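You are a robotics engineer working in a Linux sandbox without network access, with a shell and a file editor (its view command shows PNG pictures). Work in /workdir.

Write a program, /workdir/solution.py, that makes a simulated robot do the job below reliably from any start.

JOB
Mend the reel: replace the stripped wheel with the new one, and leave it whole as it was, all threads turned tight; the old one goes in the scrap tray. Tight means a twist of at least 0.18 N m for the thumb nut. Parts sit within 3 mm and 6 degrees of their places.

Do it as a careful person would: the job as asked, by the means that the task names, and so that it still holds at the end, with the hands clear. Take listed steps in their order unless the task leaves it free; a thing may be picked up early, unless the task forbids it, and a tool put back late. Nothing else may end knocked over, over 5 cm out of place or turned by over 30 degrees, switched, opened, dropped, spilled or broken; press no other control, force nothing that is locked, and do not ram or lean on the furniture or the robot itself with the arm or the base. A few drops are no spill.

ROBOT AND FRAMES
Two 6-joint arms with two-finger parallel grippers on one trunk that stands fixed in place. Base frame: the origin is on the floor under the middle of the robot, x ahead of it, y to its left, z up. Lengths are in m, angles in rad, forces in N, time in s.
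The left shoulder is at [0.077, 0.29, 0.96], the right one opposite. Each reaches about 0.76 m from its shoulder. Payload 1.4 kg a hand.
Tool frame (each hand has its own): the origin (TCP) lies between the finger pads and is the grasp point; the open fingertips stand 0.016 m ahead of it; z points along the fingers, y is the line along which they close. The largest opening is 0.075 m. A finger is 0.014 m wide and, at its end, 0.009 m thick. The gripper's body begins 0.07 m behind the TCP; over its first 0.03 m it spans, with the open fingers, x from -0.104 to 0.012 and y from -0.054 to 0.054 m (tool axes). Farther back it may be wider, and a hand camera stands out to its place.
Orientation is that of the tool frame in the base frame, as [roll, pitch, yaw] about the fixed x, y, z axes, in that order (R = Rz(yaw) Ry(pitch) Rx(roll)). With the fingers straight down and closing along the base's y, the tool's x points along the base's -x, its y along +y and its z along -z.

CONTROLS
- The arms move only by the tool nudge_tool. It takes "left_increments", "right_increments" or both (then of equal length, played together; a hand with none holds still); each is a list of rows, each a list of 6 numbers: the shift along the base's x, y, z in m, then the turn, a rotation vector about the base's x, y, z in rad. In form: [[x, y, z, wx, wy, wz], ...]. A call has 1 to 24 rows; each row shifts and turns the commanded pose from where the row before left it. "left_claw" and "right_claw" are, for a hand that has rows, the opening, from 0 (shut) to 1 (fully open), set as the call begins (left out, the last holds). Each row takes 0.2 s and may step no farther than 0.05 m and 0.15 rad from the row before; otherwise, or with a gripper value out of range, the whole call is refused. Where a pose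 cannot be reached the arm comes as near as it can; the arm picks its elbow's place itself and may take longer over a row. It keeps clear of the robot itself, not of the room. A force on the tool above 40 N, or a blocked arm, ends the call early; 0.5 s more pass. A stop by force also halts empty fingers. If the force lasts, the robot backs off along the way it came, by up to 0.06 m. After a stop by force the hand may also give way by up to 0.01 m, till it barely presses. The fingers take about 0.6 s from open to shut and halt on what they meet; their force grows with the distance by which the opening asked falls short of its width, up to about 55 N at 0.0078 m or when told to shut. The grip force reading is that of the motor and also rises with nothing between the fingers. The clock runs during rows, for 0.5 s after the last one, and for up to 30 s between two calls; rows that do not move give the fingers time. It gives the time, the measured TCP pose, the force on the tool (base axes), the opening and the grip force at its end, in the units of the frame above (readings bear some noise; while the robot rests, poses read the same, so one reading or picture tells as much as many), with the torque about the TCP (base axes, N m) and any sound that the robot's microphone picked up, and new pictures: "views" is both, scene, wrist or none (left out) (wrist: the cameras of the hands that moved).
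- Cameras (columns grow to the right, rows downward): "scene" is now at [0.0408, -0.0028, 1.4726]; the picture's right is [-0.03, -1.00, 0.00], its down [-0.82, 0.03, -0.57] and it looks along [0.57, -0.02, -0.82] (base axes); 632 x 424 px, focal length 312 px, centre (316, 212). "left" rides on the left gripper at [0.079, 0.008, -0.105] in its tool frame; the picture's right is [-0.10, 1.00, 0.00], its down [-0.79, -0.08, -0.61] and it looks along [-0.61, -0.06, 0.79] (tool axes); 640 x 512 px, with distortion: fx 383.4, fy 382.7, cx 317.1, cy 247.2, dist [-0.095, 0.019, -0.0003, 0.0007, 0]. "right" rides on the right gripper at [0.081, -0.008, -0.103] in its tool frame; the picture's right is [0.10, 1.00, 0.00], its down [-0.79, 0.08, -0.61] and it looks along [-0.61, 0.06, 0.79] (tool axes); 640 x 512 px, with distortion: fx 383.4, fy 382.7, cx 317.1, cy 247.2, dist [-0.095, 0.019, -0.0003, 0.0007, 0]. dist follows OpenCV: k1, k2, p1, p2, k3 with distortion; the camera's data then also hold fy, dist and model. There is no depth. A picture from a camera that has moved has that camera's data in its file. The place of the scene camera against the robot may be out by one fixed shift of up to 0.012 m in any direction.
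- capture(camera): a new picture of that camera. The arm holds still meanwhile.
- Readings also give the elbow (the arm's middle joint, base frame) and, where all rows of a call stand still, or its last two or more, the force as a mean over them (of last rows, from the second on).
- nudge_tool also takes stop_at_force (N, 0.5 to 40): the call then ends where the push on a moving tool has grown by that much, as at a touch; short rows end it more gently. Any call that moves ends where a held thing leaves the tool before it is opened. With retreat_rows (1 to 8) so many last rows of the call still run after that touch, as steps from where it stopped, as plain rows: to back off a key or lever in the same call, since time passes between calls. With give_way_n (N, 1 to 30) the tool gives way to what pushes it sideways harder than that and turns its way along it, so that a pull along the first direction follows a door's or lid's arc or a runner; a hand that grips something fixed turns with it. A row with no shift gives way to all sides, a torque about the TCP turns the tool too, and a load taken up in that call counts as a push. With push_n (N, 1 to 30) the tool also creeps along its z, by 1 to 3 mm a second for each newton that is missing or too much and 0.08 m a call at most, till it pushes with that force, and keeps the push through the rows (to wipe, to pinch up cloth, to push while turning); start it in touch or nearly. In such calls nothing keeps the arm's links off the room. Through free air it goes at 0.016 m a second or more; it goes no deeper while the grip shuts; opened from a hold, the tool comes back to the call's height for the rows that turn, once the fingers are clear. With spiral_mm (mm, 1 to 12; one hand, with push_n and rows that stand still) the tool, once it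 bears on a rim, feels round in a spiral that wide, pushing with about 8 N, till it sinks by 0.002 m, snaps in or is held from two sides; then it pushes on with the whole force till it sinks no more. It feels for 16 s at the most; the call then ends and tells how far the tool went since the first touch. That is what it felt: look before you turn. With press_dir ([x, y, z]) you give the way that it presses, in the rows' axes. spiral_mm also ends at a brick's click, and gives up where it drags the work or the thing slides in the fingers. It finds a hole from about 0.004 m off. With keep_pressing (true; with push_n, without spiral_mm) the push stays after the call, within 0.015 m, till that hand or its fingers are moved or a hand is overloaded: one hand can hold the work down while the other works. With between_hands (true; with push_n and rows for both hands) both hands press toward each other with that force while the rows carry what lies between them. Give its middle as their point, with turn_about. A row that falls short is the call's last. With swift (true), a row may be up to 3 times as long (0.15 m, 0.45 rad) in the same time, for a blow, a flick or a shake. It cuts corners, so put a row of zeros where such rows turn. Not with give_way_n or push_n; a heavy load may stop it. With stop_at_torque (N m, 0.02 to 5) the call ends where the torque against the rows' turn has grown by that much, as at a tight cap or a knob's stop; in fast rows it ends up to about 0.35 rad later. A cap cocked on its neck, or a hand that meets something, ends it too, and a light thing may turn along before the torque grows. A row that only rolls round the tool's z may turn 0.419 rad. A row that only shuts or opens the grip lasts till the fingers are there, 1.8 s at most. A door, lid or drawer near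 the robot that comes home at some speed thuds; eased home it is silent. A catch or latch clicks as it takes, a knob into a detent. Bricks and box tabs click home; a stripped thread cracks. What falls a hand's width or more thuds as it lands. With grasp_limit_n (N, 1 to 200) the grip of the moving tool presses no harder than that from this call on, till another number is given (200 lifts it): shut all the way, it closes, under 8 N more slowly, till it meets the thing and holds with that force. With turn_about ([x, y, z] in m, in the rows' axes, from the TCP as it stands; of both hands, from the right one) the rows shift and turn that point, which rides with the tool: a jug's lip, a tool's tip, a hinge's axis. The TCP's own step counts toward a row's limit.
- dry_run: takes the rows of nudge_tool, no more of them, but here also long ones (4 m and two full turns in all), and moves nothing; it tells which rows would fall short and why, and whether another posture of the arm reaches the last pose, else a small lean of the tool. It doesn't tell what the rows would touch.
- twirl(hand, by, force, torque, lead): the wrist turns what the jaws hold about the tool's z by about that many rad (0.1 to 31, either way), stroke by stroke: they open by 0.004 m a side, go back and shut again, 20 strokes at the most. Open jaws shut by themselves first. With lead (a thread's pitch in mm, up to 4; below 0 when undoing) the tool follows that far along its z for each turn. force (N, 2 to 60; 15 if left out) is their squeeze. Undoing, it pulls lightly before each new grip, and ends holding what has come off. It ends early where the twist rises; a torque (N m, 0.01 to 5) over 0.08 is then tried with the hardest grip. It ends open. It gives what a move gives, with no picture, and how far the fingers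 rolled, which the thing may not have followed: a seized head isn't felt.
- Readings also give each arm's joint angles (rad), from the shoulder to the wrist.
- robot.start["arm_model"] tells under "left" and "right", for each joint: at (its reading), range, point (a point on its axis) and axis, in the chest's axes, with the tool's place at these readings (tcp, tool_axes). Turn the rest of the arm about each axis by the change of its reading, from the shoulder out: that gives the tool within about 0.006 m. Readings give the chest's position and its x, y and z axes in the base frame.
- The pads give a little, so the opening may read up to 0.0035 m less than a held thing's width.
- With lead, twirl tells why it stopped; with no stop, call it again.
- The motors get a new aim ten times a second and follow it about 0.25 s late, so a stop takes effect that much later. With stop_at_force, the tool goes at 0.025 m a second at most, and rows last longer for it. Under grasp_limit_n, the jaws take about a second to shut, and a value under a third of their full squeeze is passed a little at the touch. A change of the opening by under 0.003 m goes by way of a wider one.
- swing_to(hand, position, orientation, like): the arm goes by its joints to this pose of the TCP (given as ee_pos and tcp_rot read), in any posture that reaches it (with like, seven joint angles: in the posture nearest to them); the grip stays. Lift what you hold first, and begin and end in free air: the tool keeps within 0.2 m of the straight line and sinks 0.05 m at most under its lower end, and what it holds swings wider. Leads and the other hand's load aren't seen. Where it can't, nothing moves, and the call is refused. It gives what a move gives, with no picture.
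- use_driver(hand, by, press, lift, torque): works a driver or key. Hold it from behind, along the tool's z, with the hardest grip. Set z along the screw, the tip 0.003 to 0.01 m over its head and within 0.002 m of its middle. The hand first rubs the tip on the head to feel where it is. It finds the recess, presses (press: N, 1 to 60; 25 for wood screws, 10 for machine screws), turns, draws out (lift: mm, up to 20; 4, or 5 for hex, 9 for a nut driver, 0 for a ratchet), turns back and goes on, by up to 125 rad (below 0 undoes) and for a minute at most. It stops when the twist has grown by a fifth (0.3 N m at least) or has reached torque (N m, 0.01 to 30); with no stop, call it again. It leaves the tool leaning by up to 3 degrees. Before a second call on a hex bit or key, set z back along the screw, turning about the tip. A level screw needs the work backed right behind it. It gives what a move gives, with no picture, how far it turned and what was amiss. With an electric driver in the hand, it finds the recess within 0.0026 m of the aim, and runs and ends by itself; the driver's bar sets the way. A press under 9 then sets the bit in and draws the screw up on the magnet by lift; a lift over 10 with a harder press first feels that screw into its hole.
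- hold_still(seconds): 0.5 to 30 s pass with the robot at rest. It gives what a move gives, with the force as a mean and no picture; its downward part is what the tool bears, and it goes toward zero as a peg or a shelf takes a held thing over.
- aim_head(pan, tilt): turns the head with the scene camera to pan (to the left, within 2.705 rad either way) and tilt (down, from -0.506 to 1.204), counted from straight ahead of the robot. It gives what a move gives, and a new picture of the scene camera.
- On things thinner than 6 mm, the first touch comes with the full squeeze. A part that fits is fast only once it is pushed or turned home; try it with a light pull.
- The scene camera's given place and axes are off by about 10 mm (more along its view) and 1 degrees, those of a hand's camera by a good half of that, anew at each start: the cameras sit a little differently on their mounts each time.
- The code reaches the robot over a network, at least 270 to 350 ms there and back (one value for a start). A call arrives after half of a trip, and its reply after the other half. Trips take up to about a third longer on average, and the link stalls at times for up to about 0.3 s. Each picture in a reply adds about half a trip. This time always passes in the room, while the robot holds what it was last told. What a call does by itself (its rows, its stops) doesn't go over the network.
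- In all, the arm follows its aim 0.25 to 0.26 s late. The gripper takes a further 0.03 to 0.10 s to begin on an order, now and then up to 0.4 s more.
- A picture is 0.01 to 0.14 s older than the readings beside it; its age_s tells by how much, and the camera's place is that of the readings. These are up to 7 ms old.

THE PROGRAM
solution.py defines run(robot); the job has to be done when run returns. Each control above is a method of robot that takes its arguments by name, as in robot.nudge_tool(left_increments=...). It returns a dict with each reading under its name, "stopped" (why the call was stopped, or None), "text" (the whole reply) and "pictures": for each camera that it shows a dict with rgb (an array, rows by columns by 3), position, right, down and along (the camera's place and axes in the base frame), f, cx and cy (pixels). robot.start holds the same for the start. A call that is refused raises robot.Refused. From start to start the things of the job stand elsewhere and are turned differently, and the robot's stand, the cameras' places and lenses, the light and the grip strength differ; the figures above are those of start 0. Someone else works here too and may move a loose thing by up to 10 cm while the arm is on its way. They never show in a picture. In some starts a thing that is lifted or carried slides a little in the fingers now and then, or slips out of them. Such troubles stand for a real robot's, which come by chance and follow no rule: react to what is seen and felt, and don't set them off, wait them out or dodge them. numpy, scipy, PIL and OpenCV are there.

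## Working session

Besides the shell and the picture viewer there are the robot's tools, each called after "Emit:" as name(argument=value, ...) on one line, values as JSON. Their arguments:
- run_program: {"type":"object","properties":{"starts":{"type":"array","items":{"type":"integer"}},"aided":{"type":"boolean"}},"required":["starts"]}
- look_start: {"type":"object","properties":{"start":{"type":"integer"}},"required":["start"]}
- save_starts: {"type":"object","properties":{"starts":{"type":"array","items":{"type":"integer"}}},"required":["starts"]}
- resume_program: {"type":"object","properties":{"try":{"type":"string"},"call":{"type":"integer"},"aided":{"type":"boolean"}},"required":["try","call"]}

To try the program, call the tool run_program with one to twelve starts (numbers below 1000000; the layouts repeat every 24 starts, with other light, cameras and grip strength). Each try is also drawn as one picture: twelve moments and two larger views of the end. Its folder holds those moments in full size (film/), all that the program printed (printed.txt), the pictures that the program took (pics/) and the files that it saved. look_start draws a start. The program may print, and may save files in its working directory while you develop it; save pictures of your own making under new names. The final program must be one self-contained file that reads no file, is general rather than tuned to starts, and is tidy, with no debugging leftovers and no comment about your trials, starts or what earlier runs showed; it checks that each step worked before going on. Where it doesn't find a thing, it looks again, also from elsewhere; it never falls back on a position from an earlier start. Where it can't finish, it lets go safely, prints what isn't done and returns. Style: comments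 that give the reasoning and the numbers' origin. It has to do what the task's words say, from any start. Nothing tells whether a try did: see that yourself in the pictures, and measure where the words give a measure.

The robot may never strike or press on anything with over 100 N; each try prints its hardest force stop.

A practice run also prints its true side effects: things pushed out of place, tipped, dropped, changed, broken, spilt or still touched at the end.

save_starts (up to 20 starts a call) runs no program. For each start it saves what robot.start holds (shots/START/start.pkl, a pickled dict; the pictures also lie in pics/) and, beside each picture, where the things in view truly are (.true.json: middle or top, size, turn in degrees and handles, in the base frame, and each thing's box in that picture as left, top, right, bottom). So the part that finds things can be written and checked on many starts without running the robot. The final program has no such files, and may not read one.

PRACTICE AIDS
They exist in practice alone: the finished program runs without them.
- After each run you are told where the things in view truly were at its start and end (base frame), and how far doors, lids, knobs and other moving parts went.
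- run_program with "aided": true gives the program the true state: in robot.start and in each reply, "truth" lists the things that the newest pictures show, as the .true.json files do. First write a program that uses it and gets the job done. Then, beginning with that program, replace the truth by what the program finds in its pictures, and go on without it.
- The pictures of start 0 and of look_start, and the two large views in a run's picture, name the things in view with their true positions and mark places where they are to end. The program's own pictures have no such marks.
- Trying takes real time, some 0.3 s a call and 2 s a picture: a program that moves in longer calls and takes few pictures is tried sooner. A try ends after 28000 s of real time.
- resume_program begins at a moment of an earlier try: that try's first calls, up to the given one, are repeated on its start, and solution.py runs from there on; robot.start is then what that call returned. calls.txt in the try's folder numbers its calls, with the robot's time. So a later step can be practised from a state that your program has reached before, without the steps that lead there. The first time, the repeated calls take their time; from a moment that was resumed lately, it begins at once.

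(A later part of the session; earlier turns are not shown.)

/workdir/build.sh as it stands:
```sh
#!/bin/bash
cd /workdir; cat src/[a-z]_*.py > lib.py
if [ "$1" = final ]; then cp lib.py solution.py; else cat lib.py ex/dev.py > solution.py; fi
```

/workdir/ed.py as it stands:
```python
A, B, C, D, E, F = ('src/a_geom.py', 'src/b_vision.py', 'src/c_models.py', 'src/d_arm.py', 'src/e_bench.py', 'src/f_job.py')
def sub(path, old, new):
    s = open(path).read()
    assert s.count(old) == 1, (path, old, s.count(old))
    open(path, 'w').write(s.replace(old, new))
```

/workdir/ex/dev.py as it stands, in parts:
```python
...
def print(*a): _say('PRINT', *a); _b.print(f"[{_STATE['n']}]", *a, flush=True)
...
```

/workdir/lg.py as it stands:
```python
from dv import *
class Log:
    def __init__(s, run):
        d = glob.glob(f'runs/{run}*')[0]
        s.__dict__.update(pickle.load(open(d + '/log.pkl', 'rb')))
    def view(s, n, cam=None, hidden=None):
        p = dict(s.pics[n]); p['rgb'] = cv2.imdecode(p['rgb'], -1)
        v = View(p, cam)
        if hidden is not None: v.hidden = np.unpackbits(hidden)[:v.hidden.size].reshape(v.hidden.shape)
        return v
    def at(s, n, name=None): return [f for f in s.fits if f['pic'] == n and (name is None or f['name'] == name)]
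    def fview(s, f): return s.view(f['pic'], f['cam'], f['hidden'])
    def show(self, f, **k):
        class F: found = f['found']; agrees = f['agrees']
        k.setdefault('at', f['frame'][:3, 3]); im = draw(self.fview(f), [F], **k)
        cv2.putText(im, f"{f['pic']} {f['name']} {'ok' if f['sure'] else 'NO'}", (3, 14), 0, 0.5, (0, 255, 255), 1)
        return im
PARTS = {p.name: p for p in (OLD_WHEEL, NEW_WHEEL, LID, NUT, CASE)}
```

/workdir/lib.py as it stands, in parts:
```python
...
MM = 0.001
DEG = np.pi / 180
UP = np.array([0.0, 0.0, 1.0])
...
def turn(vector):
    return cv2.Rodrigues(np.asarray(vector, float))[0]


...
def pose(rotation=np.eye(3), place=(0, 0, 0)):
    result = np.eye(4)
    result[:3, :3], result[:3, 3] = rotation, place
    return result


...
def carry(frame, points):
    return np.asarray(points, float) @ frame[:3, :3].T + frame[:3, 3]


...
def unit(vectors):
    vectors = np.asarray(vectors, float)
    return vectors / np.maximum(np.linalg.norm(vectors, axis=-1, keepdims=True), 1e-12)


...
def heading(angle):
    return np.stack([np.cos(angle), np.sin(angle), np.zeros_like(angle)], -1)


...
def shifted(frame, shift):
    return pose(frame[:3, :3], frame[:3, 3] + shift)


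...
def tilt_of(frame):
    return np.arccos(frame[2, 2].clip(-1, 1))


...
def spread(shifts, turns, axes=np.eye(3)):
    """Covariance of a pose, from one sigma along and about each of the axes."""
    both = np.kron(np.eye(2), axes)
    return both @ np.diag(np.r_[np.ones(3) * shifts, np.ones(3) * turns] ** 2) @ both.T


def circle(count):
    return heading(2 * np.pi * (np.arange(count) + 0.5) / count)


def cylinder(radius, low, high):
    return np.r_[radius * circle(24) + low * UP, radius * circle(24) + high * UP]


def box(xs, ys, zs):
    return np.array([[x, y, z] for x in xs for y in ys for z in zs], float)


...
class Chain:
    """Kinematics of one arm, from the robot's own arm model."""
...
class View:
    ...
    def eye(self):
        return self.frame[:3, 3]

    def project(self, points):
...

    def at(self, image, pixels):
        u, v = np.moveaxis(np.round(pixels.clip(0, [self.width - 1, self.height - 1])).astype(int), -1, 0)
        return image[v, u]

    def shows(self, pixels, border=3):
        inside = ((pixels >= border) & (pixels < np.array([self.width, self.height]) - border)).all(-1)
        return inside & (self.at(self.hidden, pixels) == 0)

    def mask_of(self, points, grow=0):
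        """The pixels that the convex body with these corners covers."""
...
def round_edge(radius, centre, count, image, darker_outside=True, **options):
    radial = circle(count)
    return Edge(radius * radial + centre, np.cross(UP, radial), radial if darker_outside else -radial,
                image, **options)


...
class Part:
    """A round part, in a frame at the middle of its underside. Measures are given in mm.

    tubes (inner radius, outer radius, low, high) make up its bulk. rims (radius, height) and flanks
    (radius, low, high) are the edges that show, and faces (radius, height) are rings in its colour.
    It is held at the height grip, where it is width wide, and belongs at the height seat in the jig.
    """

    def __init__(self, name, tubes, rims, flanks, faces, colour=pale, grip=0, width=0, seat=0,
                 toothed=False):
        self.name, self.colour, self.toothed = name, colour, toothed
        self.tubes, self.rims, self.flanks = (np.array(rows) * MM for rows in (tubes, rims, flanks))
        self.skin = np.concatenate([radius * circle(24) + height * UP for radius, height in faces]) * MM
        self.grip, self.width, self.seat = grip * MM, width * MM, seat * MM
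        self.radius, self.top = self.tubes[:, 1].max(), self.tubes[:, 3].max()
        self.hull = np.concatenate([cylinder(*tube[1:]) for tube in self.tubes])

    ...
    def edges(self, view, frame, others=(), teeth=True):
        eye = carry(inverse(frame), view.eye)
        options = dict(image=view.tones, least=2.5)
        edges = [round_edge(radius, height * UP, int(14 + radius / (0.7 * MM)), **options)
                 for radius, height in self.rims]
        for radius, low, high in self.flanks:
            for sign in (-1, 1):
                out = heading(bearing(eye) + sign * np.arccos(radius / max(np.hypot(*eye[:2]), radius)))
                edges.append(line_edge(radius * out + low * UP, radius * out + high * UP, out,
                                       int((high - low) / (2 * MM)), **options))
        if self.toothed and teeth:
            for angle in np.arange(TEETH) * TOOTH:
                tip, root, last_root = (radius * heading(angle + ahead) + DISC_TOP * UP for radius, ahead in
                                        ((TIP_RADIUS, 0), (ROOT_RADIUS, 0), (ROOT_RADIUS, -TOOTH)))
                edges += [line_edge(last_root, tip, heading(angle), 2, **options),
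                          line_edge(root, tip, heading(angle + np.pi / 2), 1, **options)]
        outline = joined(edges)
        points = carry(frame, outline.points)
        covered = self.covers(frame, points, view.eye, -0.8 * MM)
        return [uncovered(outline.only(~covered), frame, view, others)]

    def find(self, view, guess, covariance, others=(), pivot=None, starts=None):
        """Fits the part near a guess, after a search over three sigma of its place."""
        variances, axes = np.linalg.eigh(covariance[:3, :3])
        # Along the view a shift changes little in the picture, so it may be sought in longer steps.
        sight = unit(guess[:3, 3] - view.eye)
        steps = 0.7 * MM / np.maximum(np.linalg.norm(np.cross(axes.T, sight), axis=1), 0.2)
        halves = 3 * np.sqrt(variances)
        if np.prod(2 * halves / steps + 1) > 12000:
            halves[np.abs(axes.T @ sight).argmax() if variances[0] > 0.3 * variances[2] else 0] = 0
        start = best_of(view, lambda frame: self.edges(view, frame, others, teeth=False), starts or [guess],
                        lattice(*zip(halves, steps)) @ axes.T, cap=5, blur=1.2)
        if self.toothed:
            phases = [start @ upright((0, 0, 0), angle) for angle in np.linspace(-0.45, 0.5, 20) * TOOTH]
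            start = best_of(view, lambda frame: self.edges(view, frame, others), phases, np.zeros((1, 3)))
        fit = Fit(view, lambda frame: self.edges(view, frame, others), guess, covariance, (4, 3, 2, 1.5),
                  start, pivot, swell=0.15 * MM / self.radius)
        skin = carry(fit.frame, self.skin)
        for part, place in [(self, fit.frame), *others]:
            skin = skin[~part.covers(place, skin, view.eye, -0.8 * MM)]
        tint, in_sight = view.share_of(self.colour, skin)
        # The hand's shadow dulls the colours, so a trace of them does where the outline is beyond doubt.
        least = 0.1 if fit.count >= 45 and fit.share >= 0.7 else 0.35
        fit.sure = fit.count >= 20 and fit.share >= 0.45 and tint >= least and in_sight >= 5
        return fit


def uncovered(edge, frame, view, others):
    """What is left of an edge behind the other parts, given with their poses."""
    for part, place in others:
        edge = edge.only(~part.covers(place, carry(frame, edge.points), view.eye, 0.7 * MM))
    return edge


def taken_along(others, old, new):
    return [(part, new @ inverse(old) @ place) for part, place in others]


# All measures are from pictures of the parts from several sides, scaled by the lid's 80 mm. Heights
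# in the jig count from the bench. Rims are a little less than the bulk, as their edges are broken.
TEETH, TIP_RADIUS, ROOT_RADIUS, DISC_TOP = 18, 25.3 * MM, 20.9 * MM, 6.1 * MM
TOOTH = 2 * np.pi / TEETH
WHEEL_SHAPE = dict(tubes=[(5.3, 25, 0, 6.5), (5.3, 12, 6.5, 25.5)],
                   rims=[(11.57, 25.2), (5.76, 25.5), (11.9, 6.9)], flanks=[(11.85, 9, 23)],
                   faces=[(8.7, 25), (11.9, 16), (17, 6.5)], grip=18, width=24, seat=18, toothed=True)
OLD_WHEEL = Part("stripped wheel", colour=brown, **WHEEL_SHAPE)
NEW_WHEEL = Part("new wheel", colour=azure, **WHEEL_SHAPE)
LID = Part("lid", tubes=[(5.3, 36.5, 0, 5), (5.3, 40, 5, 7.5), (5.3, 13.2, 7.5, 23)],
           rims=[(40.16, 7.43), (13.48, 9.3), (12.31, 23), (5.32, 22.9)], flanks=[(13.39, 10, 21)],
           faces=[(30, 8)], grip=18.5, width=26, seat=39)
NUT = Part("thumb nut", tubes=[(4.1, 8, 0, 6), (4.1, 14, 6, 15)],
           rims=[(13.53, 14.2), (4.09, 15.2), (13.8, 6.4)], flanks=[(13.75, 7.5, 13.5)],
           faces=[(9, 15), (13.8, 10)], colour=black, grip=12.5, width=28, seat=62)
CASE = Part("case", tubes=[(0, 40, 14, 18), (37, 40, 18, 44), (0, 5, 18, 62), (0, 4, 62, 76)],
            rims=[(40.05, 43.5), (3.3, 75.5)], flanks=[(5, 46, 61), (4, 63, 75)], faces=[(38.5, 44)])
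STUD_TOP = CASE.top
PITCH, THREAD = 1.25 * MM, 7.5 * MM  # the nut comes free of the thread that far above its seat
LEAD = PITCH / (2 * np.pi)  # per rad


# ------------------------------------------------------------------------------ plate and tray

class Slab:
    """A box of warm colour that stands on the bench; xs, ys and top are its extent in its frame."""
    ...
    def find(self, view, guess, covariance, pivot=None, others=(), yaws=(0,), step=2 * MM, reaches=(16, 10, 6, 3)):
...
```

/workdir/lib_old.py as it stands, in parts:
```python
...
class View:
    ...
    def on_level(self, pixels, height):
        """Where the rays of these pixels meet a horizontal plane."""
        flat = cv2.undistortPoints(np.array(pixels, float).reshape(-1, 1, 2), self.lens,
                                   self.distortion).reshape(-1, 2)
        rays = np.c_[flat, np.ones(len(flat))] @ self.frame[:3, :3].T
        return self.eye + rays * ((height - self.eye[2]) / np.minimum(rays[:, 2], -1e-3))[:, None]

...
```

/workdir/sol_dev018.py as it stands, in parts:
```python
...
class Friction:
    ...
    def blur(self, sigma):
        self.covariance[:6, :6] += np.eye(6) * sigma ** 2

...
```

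View /workdir/tmp.png

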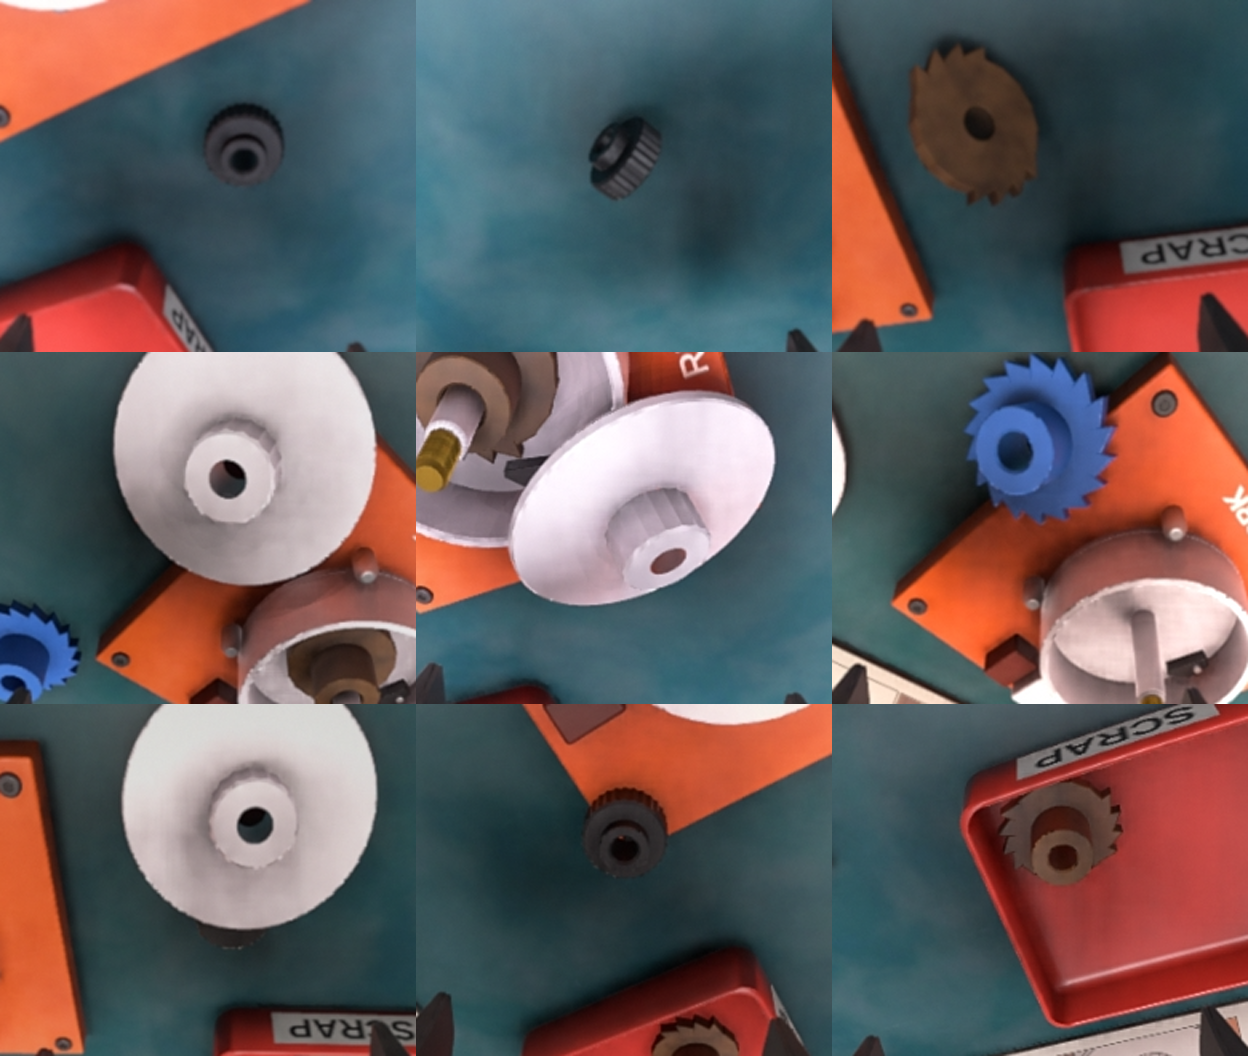

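```bash
cd /workdir && cat > e3.py <<'EOF'
from ed import *
sub(C, '''    tubes (inner radius, outer radius, low, high) make up its bulk. rims (radius, height) and flanks
    (radius, low, high) are the edges that show, and faces (radius, height) are rings in its colour.
''', '''    tubes (inner radius, outer radius, low, high) make up its bulk. rims (radius, height) and flanks
    (radius, low, high) are the edges that show, low_rims those that show only from below, and faces
    (radius, height) are rings in its colour.
''')
sub(C, '''    def __init__(self, name, tubes, rims, flanks, faces, colour=pale, grip=0, width=0, seat=0,
                 toothed=False):''', '''    def __init__(self, name, tubes, rims, flanks, faces, low_rims=(), colour=pale, grip=0, width=0, seat=0,
                 toothed=False):''')
sub(C, "self.tubes, self.rims, self.flanks = (np.array(rows) * MM for rows in (tubes, rims, flanks))",
 "self.tubes, self.rims, self.low_rims, self.flanks = (np.array(rows) * MM\n                                                             for rows in (tubes, rims, low_rims, flanks))")
sub(C, '''        edges = [round_edge(radius, height * UP, int(14 + radius / (0.7 * MM)), **options)
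                 for radius, height in self.rims]''', '''        below = eye[2] < 0
        edges = [round_edge(radius, height * UP, int(14 + radius / (0.7 * MM)), **options)
                 for radius, height in [*self.rims, *(self.low_rims if below else ())]]''')
sub(C, '''                tip, root, last_root = (radius * heading(angle + ahead) + DISC_TOP * UP for radius, ahead in
                                        ((TIP_RADIUS, 0), (ROOT_RADIUS, 0), (ROOT_RADIUS, -TOOTH)))''',
'''                tip, root, last_root = (radius * heading(angle + ahead) + (0 if below else DISC_TOP) * UP
                                        for radius, ahead in ((TIP_RADIUS, 0), (ROOT_RADIUS, 0), (ROOT_RADIUS, -TOOTH)))''')
sub(C, "faces=[(8.7, 25), (11.9, 16), (17, 6.5)], grip", "low_rims=[(5.5, 0)], faces=[(8.7, 25), (11.9, 16), (17, 6.5), (14, 0)],\n                   grip")
sub(C, "faces=[(30, 8)], grip", "low_rims=[(40, 5), (36.5, 0), (5.3, 0)], faces=[(30, 8), (25, 0)], grip")
sub(C, "faces=[(9, 15), (13.8, 10)], colour", "low_rims=[(7.8, 0.3), (4.1, 0)], faces=[(9, 15), (13.8, 10), (11, 6)],\n           colour")
sub(C, '''        return fit


def uncovered(''', '''        return fit

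    def middle_of(self, frame):
        return carry(frame, self.top / 2 * UP)

    def guesses(self, view, place, count=24):
        """The poses, near a place and any way up, whose silhouettes best match the patches of its colour."""
        shrink, scored = 4, []
        near = view.mask_of(place + box(*[(-60 * MM, 60 * MM)] * 2, (0, 70 * MM)))[::shrink, ::shrink] > 0
        patch = cv2.blur(np.float32(self.colour(view.rgb) & (view.hidden == 0)), (shrink, shrink))[::shrink, ::shrink]
        for height in np.array([10, 30, 55]) * MM:
            middle = place + height * UP
            u, v = np.round(view.project(middle)).astype(int)
            half = shrink * int(1.6 * view.lens[0, 0] * self.radius / np.linalg.norm(middle - view.eye) / shrink + 2)
            for rotation in ALL_WAYS_UP:
                frame = pose(rotation, middle - rotation[:, 2] * self.top / 2)
                shape = np.max([view.mask_of(carry(frame, cylinder(*tube[1:]))) for tube in self.tubes], 0)
                shape = cv2.getRectSubPix(np.float32(shape), (2 * half + 1,) * 2, (float(u), float(v)))
                shape = cv2.blur(shape, (shrink, shrink))[::shrink, ::shrink]
                # The overlap of the two, against their union in the neighbourhood.
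                common, around = (cv2.filter2D(patch, -1, kernel, borderType=cv2.BORDER_CONSTANT)
                                  for kernel in (shape, cv2.dilate(shape, np.ones((5, 5)))))
                score = near * common / (shape.sum() + around - common)
                row, column = np.unravel_index(score.argmax(), score.shape)
                scored.append((score.max(), shifted(frame, view.on_level((column * shrink, row * shrink), middle[2]) - middle)))
        return [frame for _, frame in sorted(scored, key=lambda entry: -entry[0])[:count]]

    def refit(self, view, frame, others):
        """Fits the part again and again from a rough pose, each time from where the last fit led."""
        for shift, angle in ((4 * MM, 10 * DEG), (2 * MM, 5 * DEG)):
            sight = unit(frame[:3, 3] - view.eye)
            doubt = spread(shift / 2.5, [angle, angle, TOOTH if self.toothed else 1e-3], frame[:3, :3])
            doubt[:3, :3] += np.outer(sight, sight) * shift ** 2
            fit = self.find(view, frame, doubt, others, pivot=self.middle_of(frame))
            frame = fit.frame
        return fit


def uncovered(''')
sub(C, "# All measures are from pictures", '''# Evenly over the sphere, about 15 degrees apart.
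ALL_WAYS_UP = [turn(np.arccos(height) * heading(2.39996 * index)) for index, height in enumerate(np.linspace(1, -1, 160))]

# All measures are from pictures''')
sub(B, '''    def at(self, image, pixels):''', '''    def on_level(self, pixel, level):
        """The point at a height that a pixel shows."""
        ray = self.frame[:3, :3] @ np.append(cv2.undistortPoints(np.array([[pixel]], float), self.lens, self.distortion), 1)
        return self.eye + ray * (level - self.eye[2]) / min(ray[2], -0.1)

    def at(self, image, pixels):''')
EOF
python e3.py && sh build.sh && cat > t21.py <<'EOF'
import sys, time
from lg import *
rng=np.random.default_rng(0); tiles=[]
for d in sorted(glob.glob('runs/025_start*'))[int(sys.argv[1])::int(sys.argv[2])]:
    L=Log(d[5:])
    for f in L.fits:
        if f['name']!='lost': continue
        part=PARTS[f['part']]; t=f['truth'].get({'lid':'reel lid'}.get(f['part'],f['part']))
        if not t or t['centre'][2]<0.7: continue
        v=L.fview(f); jig=f['jig']; tc=f['truth']['reel case']; 
        # truth in the jig's terms
        lidpost=np.array(tc['centre'])-0.011*heading(np.radians(tc['yaw']+90)); off=np.r_[jig[:2,3]-lidpost[:2], jig[2,3]-0.74]
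        c=np.array(t['centre'])+off
        place=np.r_[c[:2]+rng.normal(0,0.012,2), jig[2,3]]
        others=[(PARTS[n],q) for n,q in f['others']]
        t0=time.process_time(); G=part.guesses(v,place); t1=time.process_time()
        fits=[part.refit(v,g,[]) for g in G]; t2=time.process_time()
        fits.sort(key=lambda x:-x.sure*x.count*x.share); b=fits[0]
        alt=[x for x in fits if x.frame[:3,2]@b.frame[:3,2]<0.9]
        print(d[-4:],f['pic'],f"{part.name:14s} true tilt {t['tilt']:3d} | {b.sure} n{b.count} sh{b.share:.2f} tilt {tilt_of(b.frame)/DEG:4.0f} d{(part.middle_of(b.frame)-c)*1000}", f"alt n{alt[0].count} sh{alt[0].share:.2f} t{tilt_of(alt[0].frame)/DEG:.0f}" if alt else '', f'{t1-t0:.1f}+{t2-t1:.1f}s',flush=True)
EOF
(OMP_NUM_THREADS=1 python t21.py 0 2 > o1.txt 2>&1 &  OMP_NUM_THREADS=1 python t21.py 1 2 > o2.txt 2>&1; wait); cat o1.txt o2.txt
```

```text
Traceback (most recent call last):
  File "/workdir/t21.py", line 18, in <module>
    fits.sort(key=lambda x:-x.sure*x.count*x.share); b=fits[0]
    ~~~~~~~~~^^^^^^^^^^^^^^^^^^^^^^^^^^^^^^^^^^^^^^
  File "/workdir/t21.py", line 18, in <lambda>
    fits.sort(key=lambda x:-x.sure*x.count*x.share); b=fits[0]
                           ^^^^^^^
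TypeError: The numpy boolean negative, the `-` operator, is not supported, use the `~` operator or the logical_not function instead.
Traceback (most recent call last):
  File "/workdir/t21.py", line 18, in <module>
    fits.sort(key=lambda x:-x.sure*x.count*x.share); b=fits[0]
    ~~~~~~~~~^^^^^^^^^^^^^^^^^^^^^^^^^^^^^^^^^^^^^^
  File "/workdir/t21.py", line 18, in <lambda>
    fits.sort(key=lambda x:-x.sure*x.count*x.share); b=fits[0]
                           ^^^^^^^
TypeError: The numpy boolean negative, the `-` operator, is not supported, use the `~` operator or the logical_not function instead.
```

```bash
cd /workdir && sed -i 's/-x.sure\*x.count\*x.share/-(x.sure*x.count*x.share)/' t21.py && (OMP_NUM_THREADS=1 python t21.py 0 2 > o1.txt 2>&1 &  OMP_NUM_THREADS=1 python t21.py 1 2 > o2.txt 2>&1; wait); cat o1.txt o2.txt | sed -E 's/ +/ /g'
```

```text
1003 115 thumb nut true tilt 180 | True n84 sh0.80 tilt 175 d[-1.68 0.27 -1.64] alt n52 sh0.68 t20 3.2+7.3s
1003 117 thumb nut true tilt 180 | True n84 sh0.81 tilt 177 d[-2.17 -0.14 -0.42] alt n73 sh0.66 t150 3.0+7.0s
1003 151 lid true tilt 0 | True n114 sh0.75 tilt 1 d[ 0.95 -1.93 0.85] alt n128 sh0.61 t178 3.6+11.1s
1003 153 lid true tilt 0 | True n118 sh0.80 tilt 0 d[ 1.02 -2.23 1.08] alt n111 sh0.55 t124 3.8+12.6s
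1005 147 lid true tilt 17 | True n120 sh0.78 tilt 17 d[-0.62 -1.36 0.24] alt n122 sh0.57 t125 4.0+11.0s
1005 149 lid true tilt 17 | True n67 sh0.50 tilt 43 d[-7.28 -1.35 -3.25] alt n34 sh0.19 t158 3.6+9.5s
1007 112 thumb nut true tilt 90 | True n62 sh0.65 tilt 88 d[ 5.27 -1.82 -0.82] alt n13 sh0.15 t154 2.6+5.7s
1007 114 thumb nut true tilt 90 | True n62 sh0.65 tilt 88 d[ 4.7 -2.39 -0.85] alt n52 sh0.68 t90 2.2+5.1s
1007 144 lid true tilt 0 | True n117 sh0.77 tilt 0 d[ 0.1 -1.31 -0.01] alt n107 sh0.52 t180 2.8+8.9s
1007 146 lid true tilt 0 | True n115 sh0.76 tilt 0 d[-0.08 -1.22 0.1 ] alt n95 sh0.51 t179 3.0+8.7s
1009 146 lid true tilt 13 | True n126 sh0.82 tilt 13 d[ 2.03 -2.2 -0.2 ] alt n132 sh0.63 t120 3.0+8.7s
1009 148 lid true tilt 13 | True n133 sh0.88 tilt 13 d[ 2.17 -2.06 -0.26] alt n128 sh0.59 t124 2.9+8.4s
1009 213 new wheel true tilt 0 | True n110 sh0.83 tilt 0 d[ 0.68 -0.97 2.17] alt n63 sh0.46 t35 2.4+12.5s
1009 215 new wheel true tilt 0 | True n105 sh0.81 tilt 0 d[ 1.48 -0.86 1.36] alt n40 sh0.31 t64 2.7+9.4s
1009 244 new wheel true tilt 0 | True n114 sh0.86 tilt 0 d[ 0.9 -0.66 1.75] alt n48 sh0.52 t93 2.9+10.2s
1009 246 new wheel true tilt 0 | True n108 sh0.84 tilt 0 d[ 1.09 -1.28 2. ] alt n46 sh0.36 t65 2.7+11.4s
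1011 176 stripped wheel true tilt 0 | True n97 sh0.72 tilt 1 d[ 0.96 0.53 -1.93] alt n44 sh0.47 t95 3.1+13.1s
1011 237 new wheel true tilt 0 | True n122 sh0.91 tilt 1 d[ 0.49 -0.06 0.37] alt n55 sh0.40 t48 3.1+15.6s
1011 239 new wheel true tilt 0 | False n27 sh0.23 tilt 72 d[-8.88 -6.78 -1.37] alt n30 sh0.24 t61 3.8+15.3s
1011 267 new wheel true tilt 26 | True n103 sh0.81 tilt 26 d[ 0.86 0.39 -0.34] alt n45 sh0.48 t98 3.7+16.5s
1011 269 new wheel true tilt 26 | True n62 sh0.46 tilt 29 d[ 3.82 2.58 -4.73] alt n30 sh0.22 t46 3.8+14.5s
1013 113 thumb nut true tilt 180 | True n79 sh0.75 tilt 178 d[ 0.66 -1.31 0.47] alt n73 sh0.65 t152 3.0+6.8s
1013 115 thumb nut true tilt 180 | True n79 sh0.75 tilt 178 d[ 0.57 -0.64 1.94] alt n54 sh0.70 t10 3.2+7.2s
1013 215 new wheel true tilt 0 | True n104 sh0.80 tilt 1 d[ 0.18 -1.61 1.89] alt n28 sh0.33 t165 3.5+14.5s
1013 217 new wheel true tilt 0 | True n92 sh0.69 tilt 1 d[ 0.56 -1.84 1.86] alt n24 sh0.31 t177 3.6+13.9s
1013 330 thumb nut true tilt 180 | True n76 sh0.73 tilt 176 d[ 5.96 2.08 -6.21] alt n48 sh0.51 t82 3.0+6.8s
1013 332 thumb nut true tilt 180 | True n65 sh0.62 tilt 175 d[ 4.35 3.7 -5.41] alt n44 sh0.58 t2 3.2+6.7s
1004 293 lid true tilt 13 | True n127 sh0.84 tilt 13 d[-3.99 -2.08 0.79] alt n143 sh0.61 t166 4.2+13.0s
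1004 295 lid true tilt 13 | True n110 sh0.81 tilt 13 d[-3.57 -2.1 -0.25] alt n104 sh0.57 t173 4.0+11.5s
1006 145 lid true tilt 0 | True n132 sh0.87 tilt 0 d[-1.23 -1.4 0. ] alt n128 sh0.60 t122 3.8+11.4s
1006 147 lid true tilt 0 | False n27 sh0.17 tilt 83 d[-3.51 -3.21 5.54] alt n43 sh0.29 t149 4.1+10.0s
1006 182 stripped wheel true tilt 124 | True n48 sh0.61 tilt 123 d[ 2.75 -5.11 -6.41] alt n39 sh0.49 t169 3.1+11.4s
1006 184 stripped wheel true tilt 124 | True n48 sh0.64 tilt 124 d[ 1.6 -2.26 -3.08] alt n38 sh0.51 t160 2.8+11.1s
1008 252 new wheel true tilt 0 | False n19 sh0.19 tilt 88 d[14.35 2.83 -2.57] alt n28 sh0.22 t46 2.4+9.7s
1008 281 new wheel true tilt 0 | False n28 sh0.22 tilt 105 d[-22.9 -8.73 45.04] alt n15 sh0.12 t51 2.5+10.0s
1010 117 thumb nut true tilt 0 | True n60 sh0.78 tilt 1 d[-2.61 -0.47 2.11] alt n63 sh0.55 t150 2.5+5.1s
1010 119 thumb nut true tilt 0 | True n54 sh0.71 tilt 2 d[-2.54 -0.95 2.22] alt n49 sh0.64 t54 2.2+4.5s
1010 177 stripped wheel true tilt 0 | True n91 sh0.67 tilt 0 d[-1.63 -0.34 -1.03] alt n46 sh0.48 t92 2.2+10.4s
1010 179 stripped wheel true tilt 0 | True n43 sh0.46 tilt 96 d[ 1.3 1.62 -5.91] alt n30 sh0.34 t156 3.0+10.0s
1010 233 stripped wheel true tilt 0 | False n20 sh0.20 tilt 160 d[84.72 11.78 41.9 ] alt n42 sh0.33 t100 2.5+10.7s
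1012 122 thumb nut true tilt 0 | True n65 sh0.84 tilt 4 d[-3.29 -1.46 1.66] alt n56 sh0.48 t151 2.0+5.1s
1012 124 thumb nut true tilt 0 | True n57 sh0.74 tilt 1 d[-2.34 -0.81 -0.52] alt n57 sh0.52 t160 2.4+6.1s
1012 156 lid true tilt 0 | True n117 sh0.76 tilt 0 d[-4.82 -3.05 0.89] alt n127 sh0.60 t178 3.5+11.4s
1012 158 lid true tilt 0 | True n135 sh0.89 tilt 0 d[-4.65 -3.17 0.48] alt n123 sh0.60 t122 4.2+11.1s
1014 154 lid true tilt 30 | True n132 sh0.86 tilt 30 d[-0.78 -0.98 0.17] alt n102 sh0.56 t106 4.4+12.1s
1014 156 lid true tilt 30 | True n98 sh0.64 tilt 28 d[-0.58 -0.92 0.8 ] alt n54 sh0.31 t100 4.7+12.1s
```

```bash
cd /workdir && cat > t20.py <<'EOF'
from lg import *
sel=[(1005,149),(1011,239),(1006,147),(1008,252),(1010,179),(1010,233)]
tiles=[]
for s,p in sel:
    L=Log(f'025_start{s}')
    f=[f for f in L.fits if f['name']=='lost' and f['pic']==p][0]
    v=L.fview(f); part=PARTS[f['part']]
    im=np.clip(v.rgb,0,255).astype(np.uint8)[...,::-1].copy()
    m=(part.colour(v.rgb)&(v.hidden==0)).astype(np.uint8)
    cv2.drawContours(im,cv2.findContours(m,cv2.RETR_LIST,cv2.CHAIN_APPROX_NONE)[0],-1,(0,255,0),1)
    tiles.append(cv2.resize(im,None,fx=0.65,fy=0.65,interpolation=cv2.INTER_AREA))
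cv2.imwrite('tmp.png',np.vstack([np.hstack(tiles[i:i+3]) for i in (0,3)]))
EOF
python t20.py
```

```text
(no output)
```

View /workdir/tmp.png

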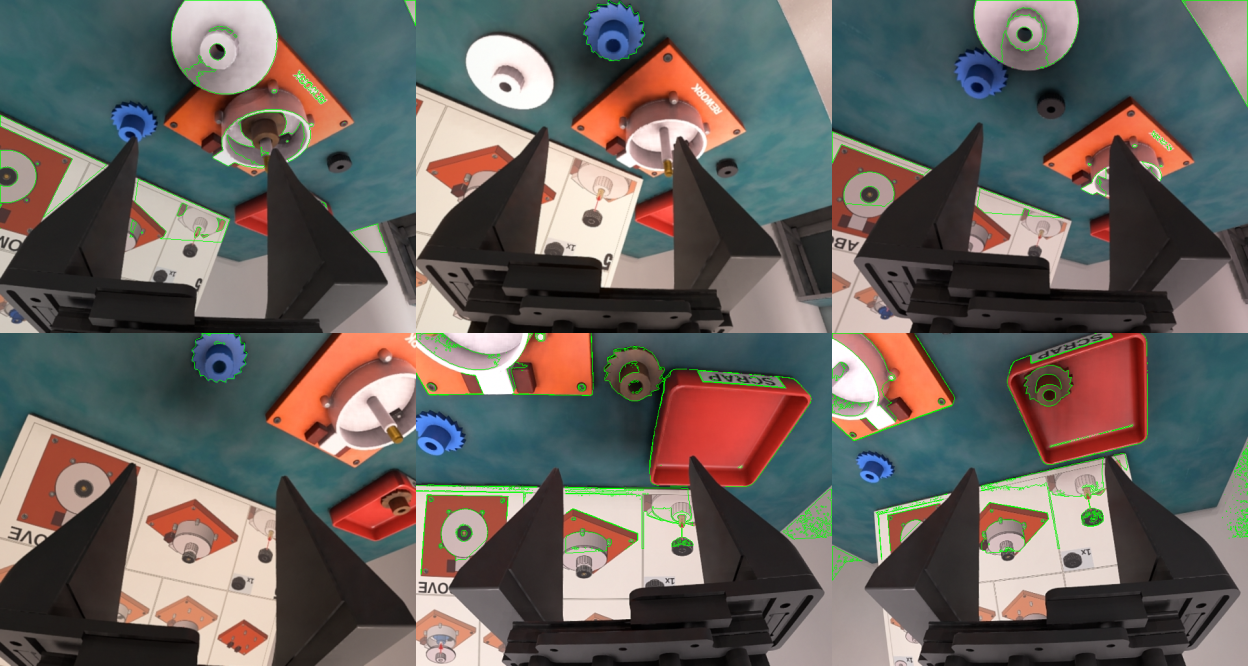

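```bash
cd /workdir && python - <<'EOF'
from lg import *
L=Log('025_start1011')
c=Chain(L.start,'right'); print(c.low,c.high)
tiles=[]
for p in (267,269):
    f=[f for f in L.fits if f['name']=='lost' and f['pic']==p][0]
    v=L.fview(f); jig=f['jig']
    im=cv2.resize(np.clip(v.rgb,0,255).astype(np.uint8)[...,::-1],None,fx=2,fy=2,interpolation=cv2.INTER_CUBIC)
    for s in (-1,1):
        pts=cylinder(0.004,0.0135,0.034)+0.0455*heading(np.array(s*135*DEG))
        for u in v.project(carry(jig,pts)): cv2.circle(im,tuple(int(x) for x in u*2+0.5),1,(0,255,0),-1)
    u=(v.project(carry(jig,[0,0,0.03]))*2).astype(int); x=np.clip(u[0],250,1030); y=np.clip(u[1],230,700)
    tiles.append(im[y-230:y+170,x-250:x+250])
cv2.imwrite('tmp.png',np.hstack(tiles))
EOF
```

```text
[-2.58 -1.54  0.03 -1.54  0.03 -2.06] [3.02 2.06 3.05 1.54 3.11 2.06]
```

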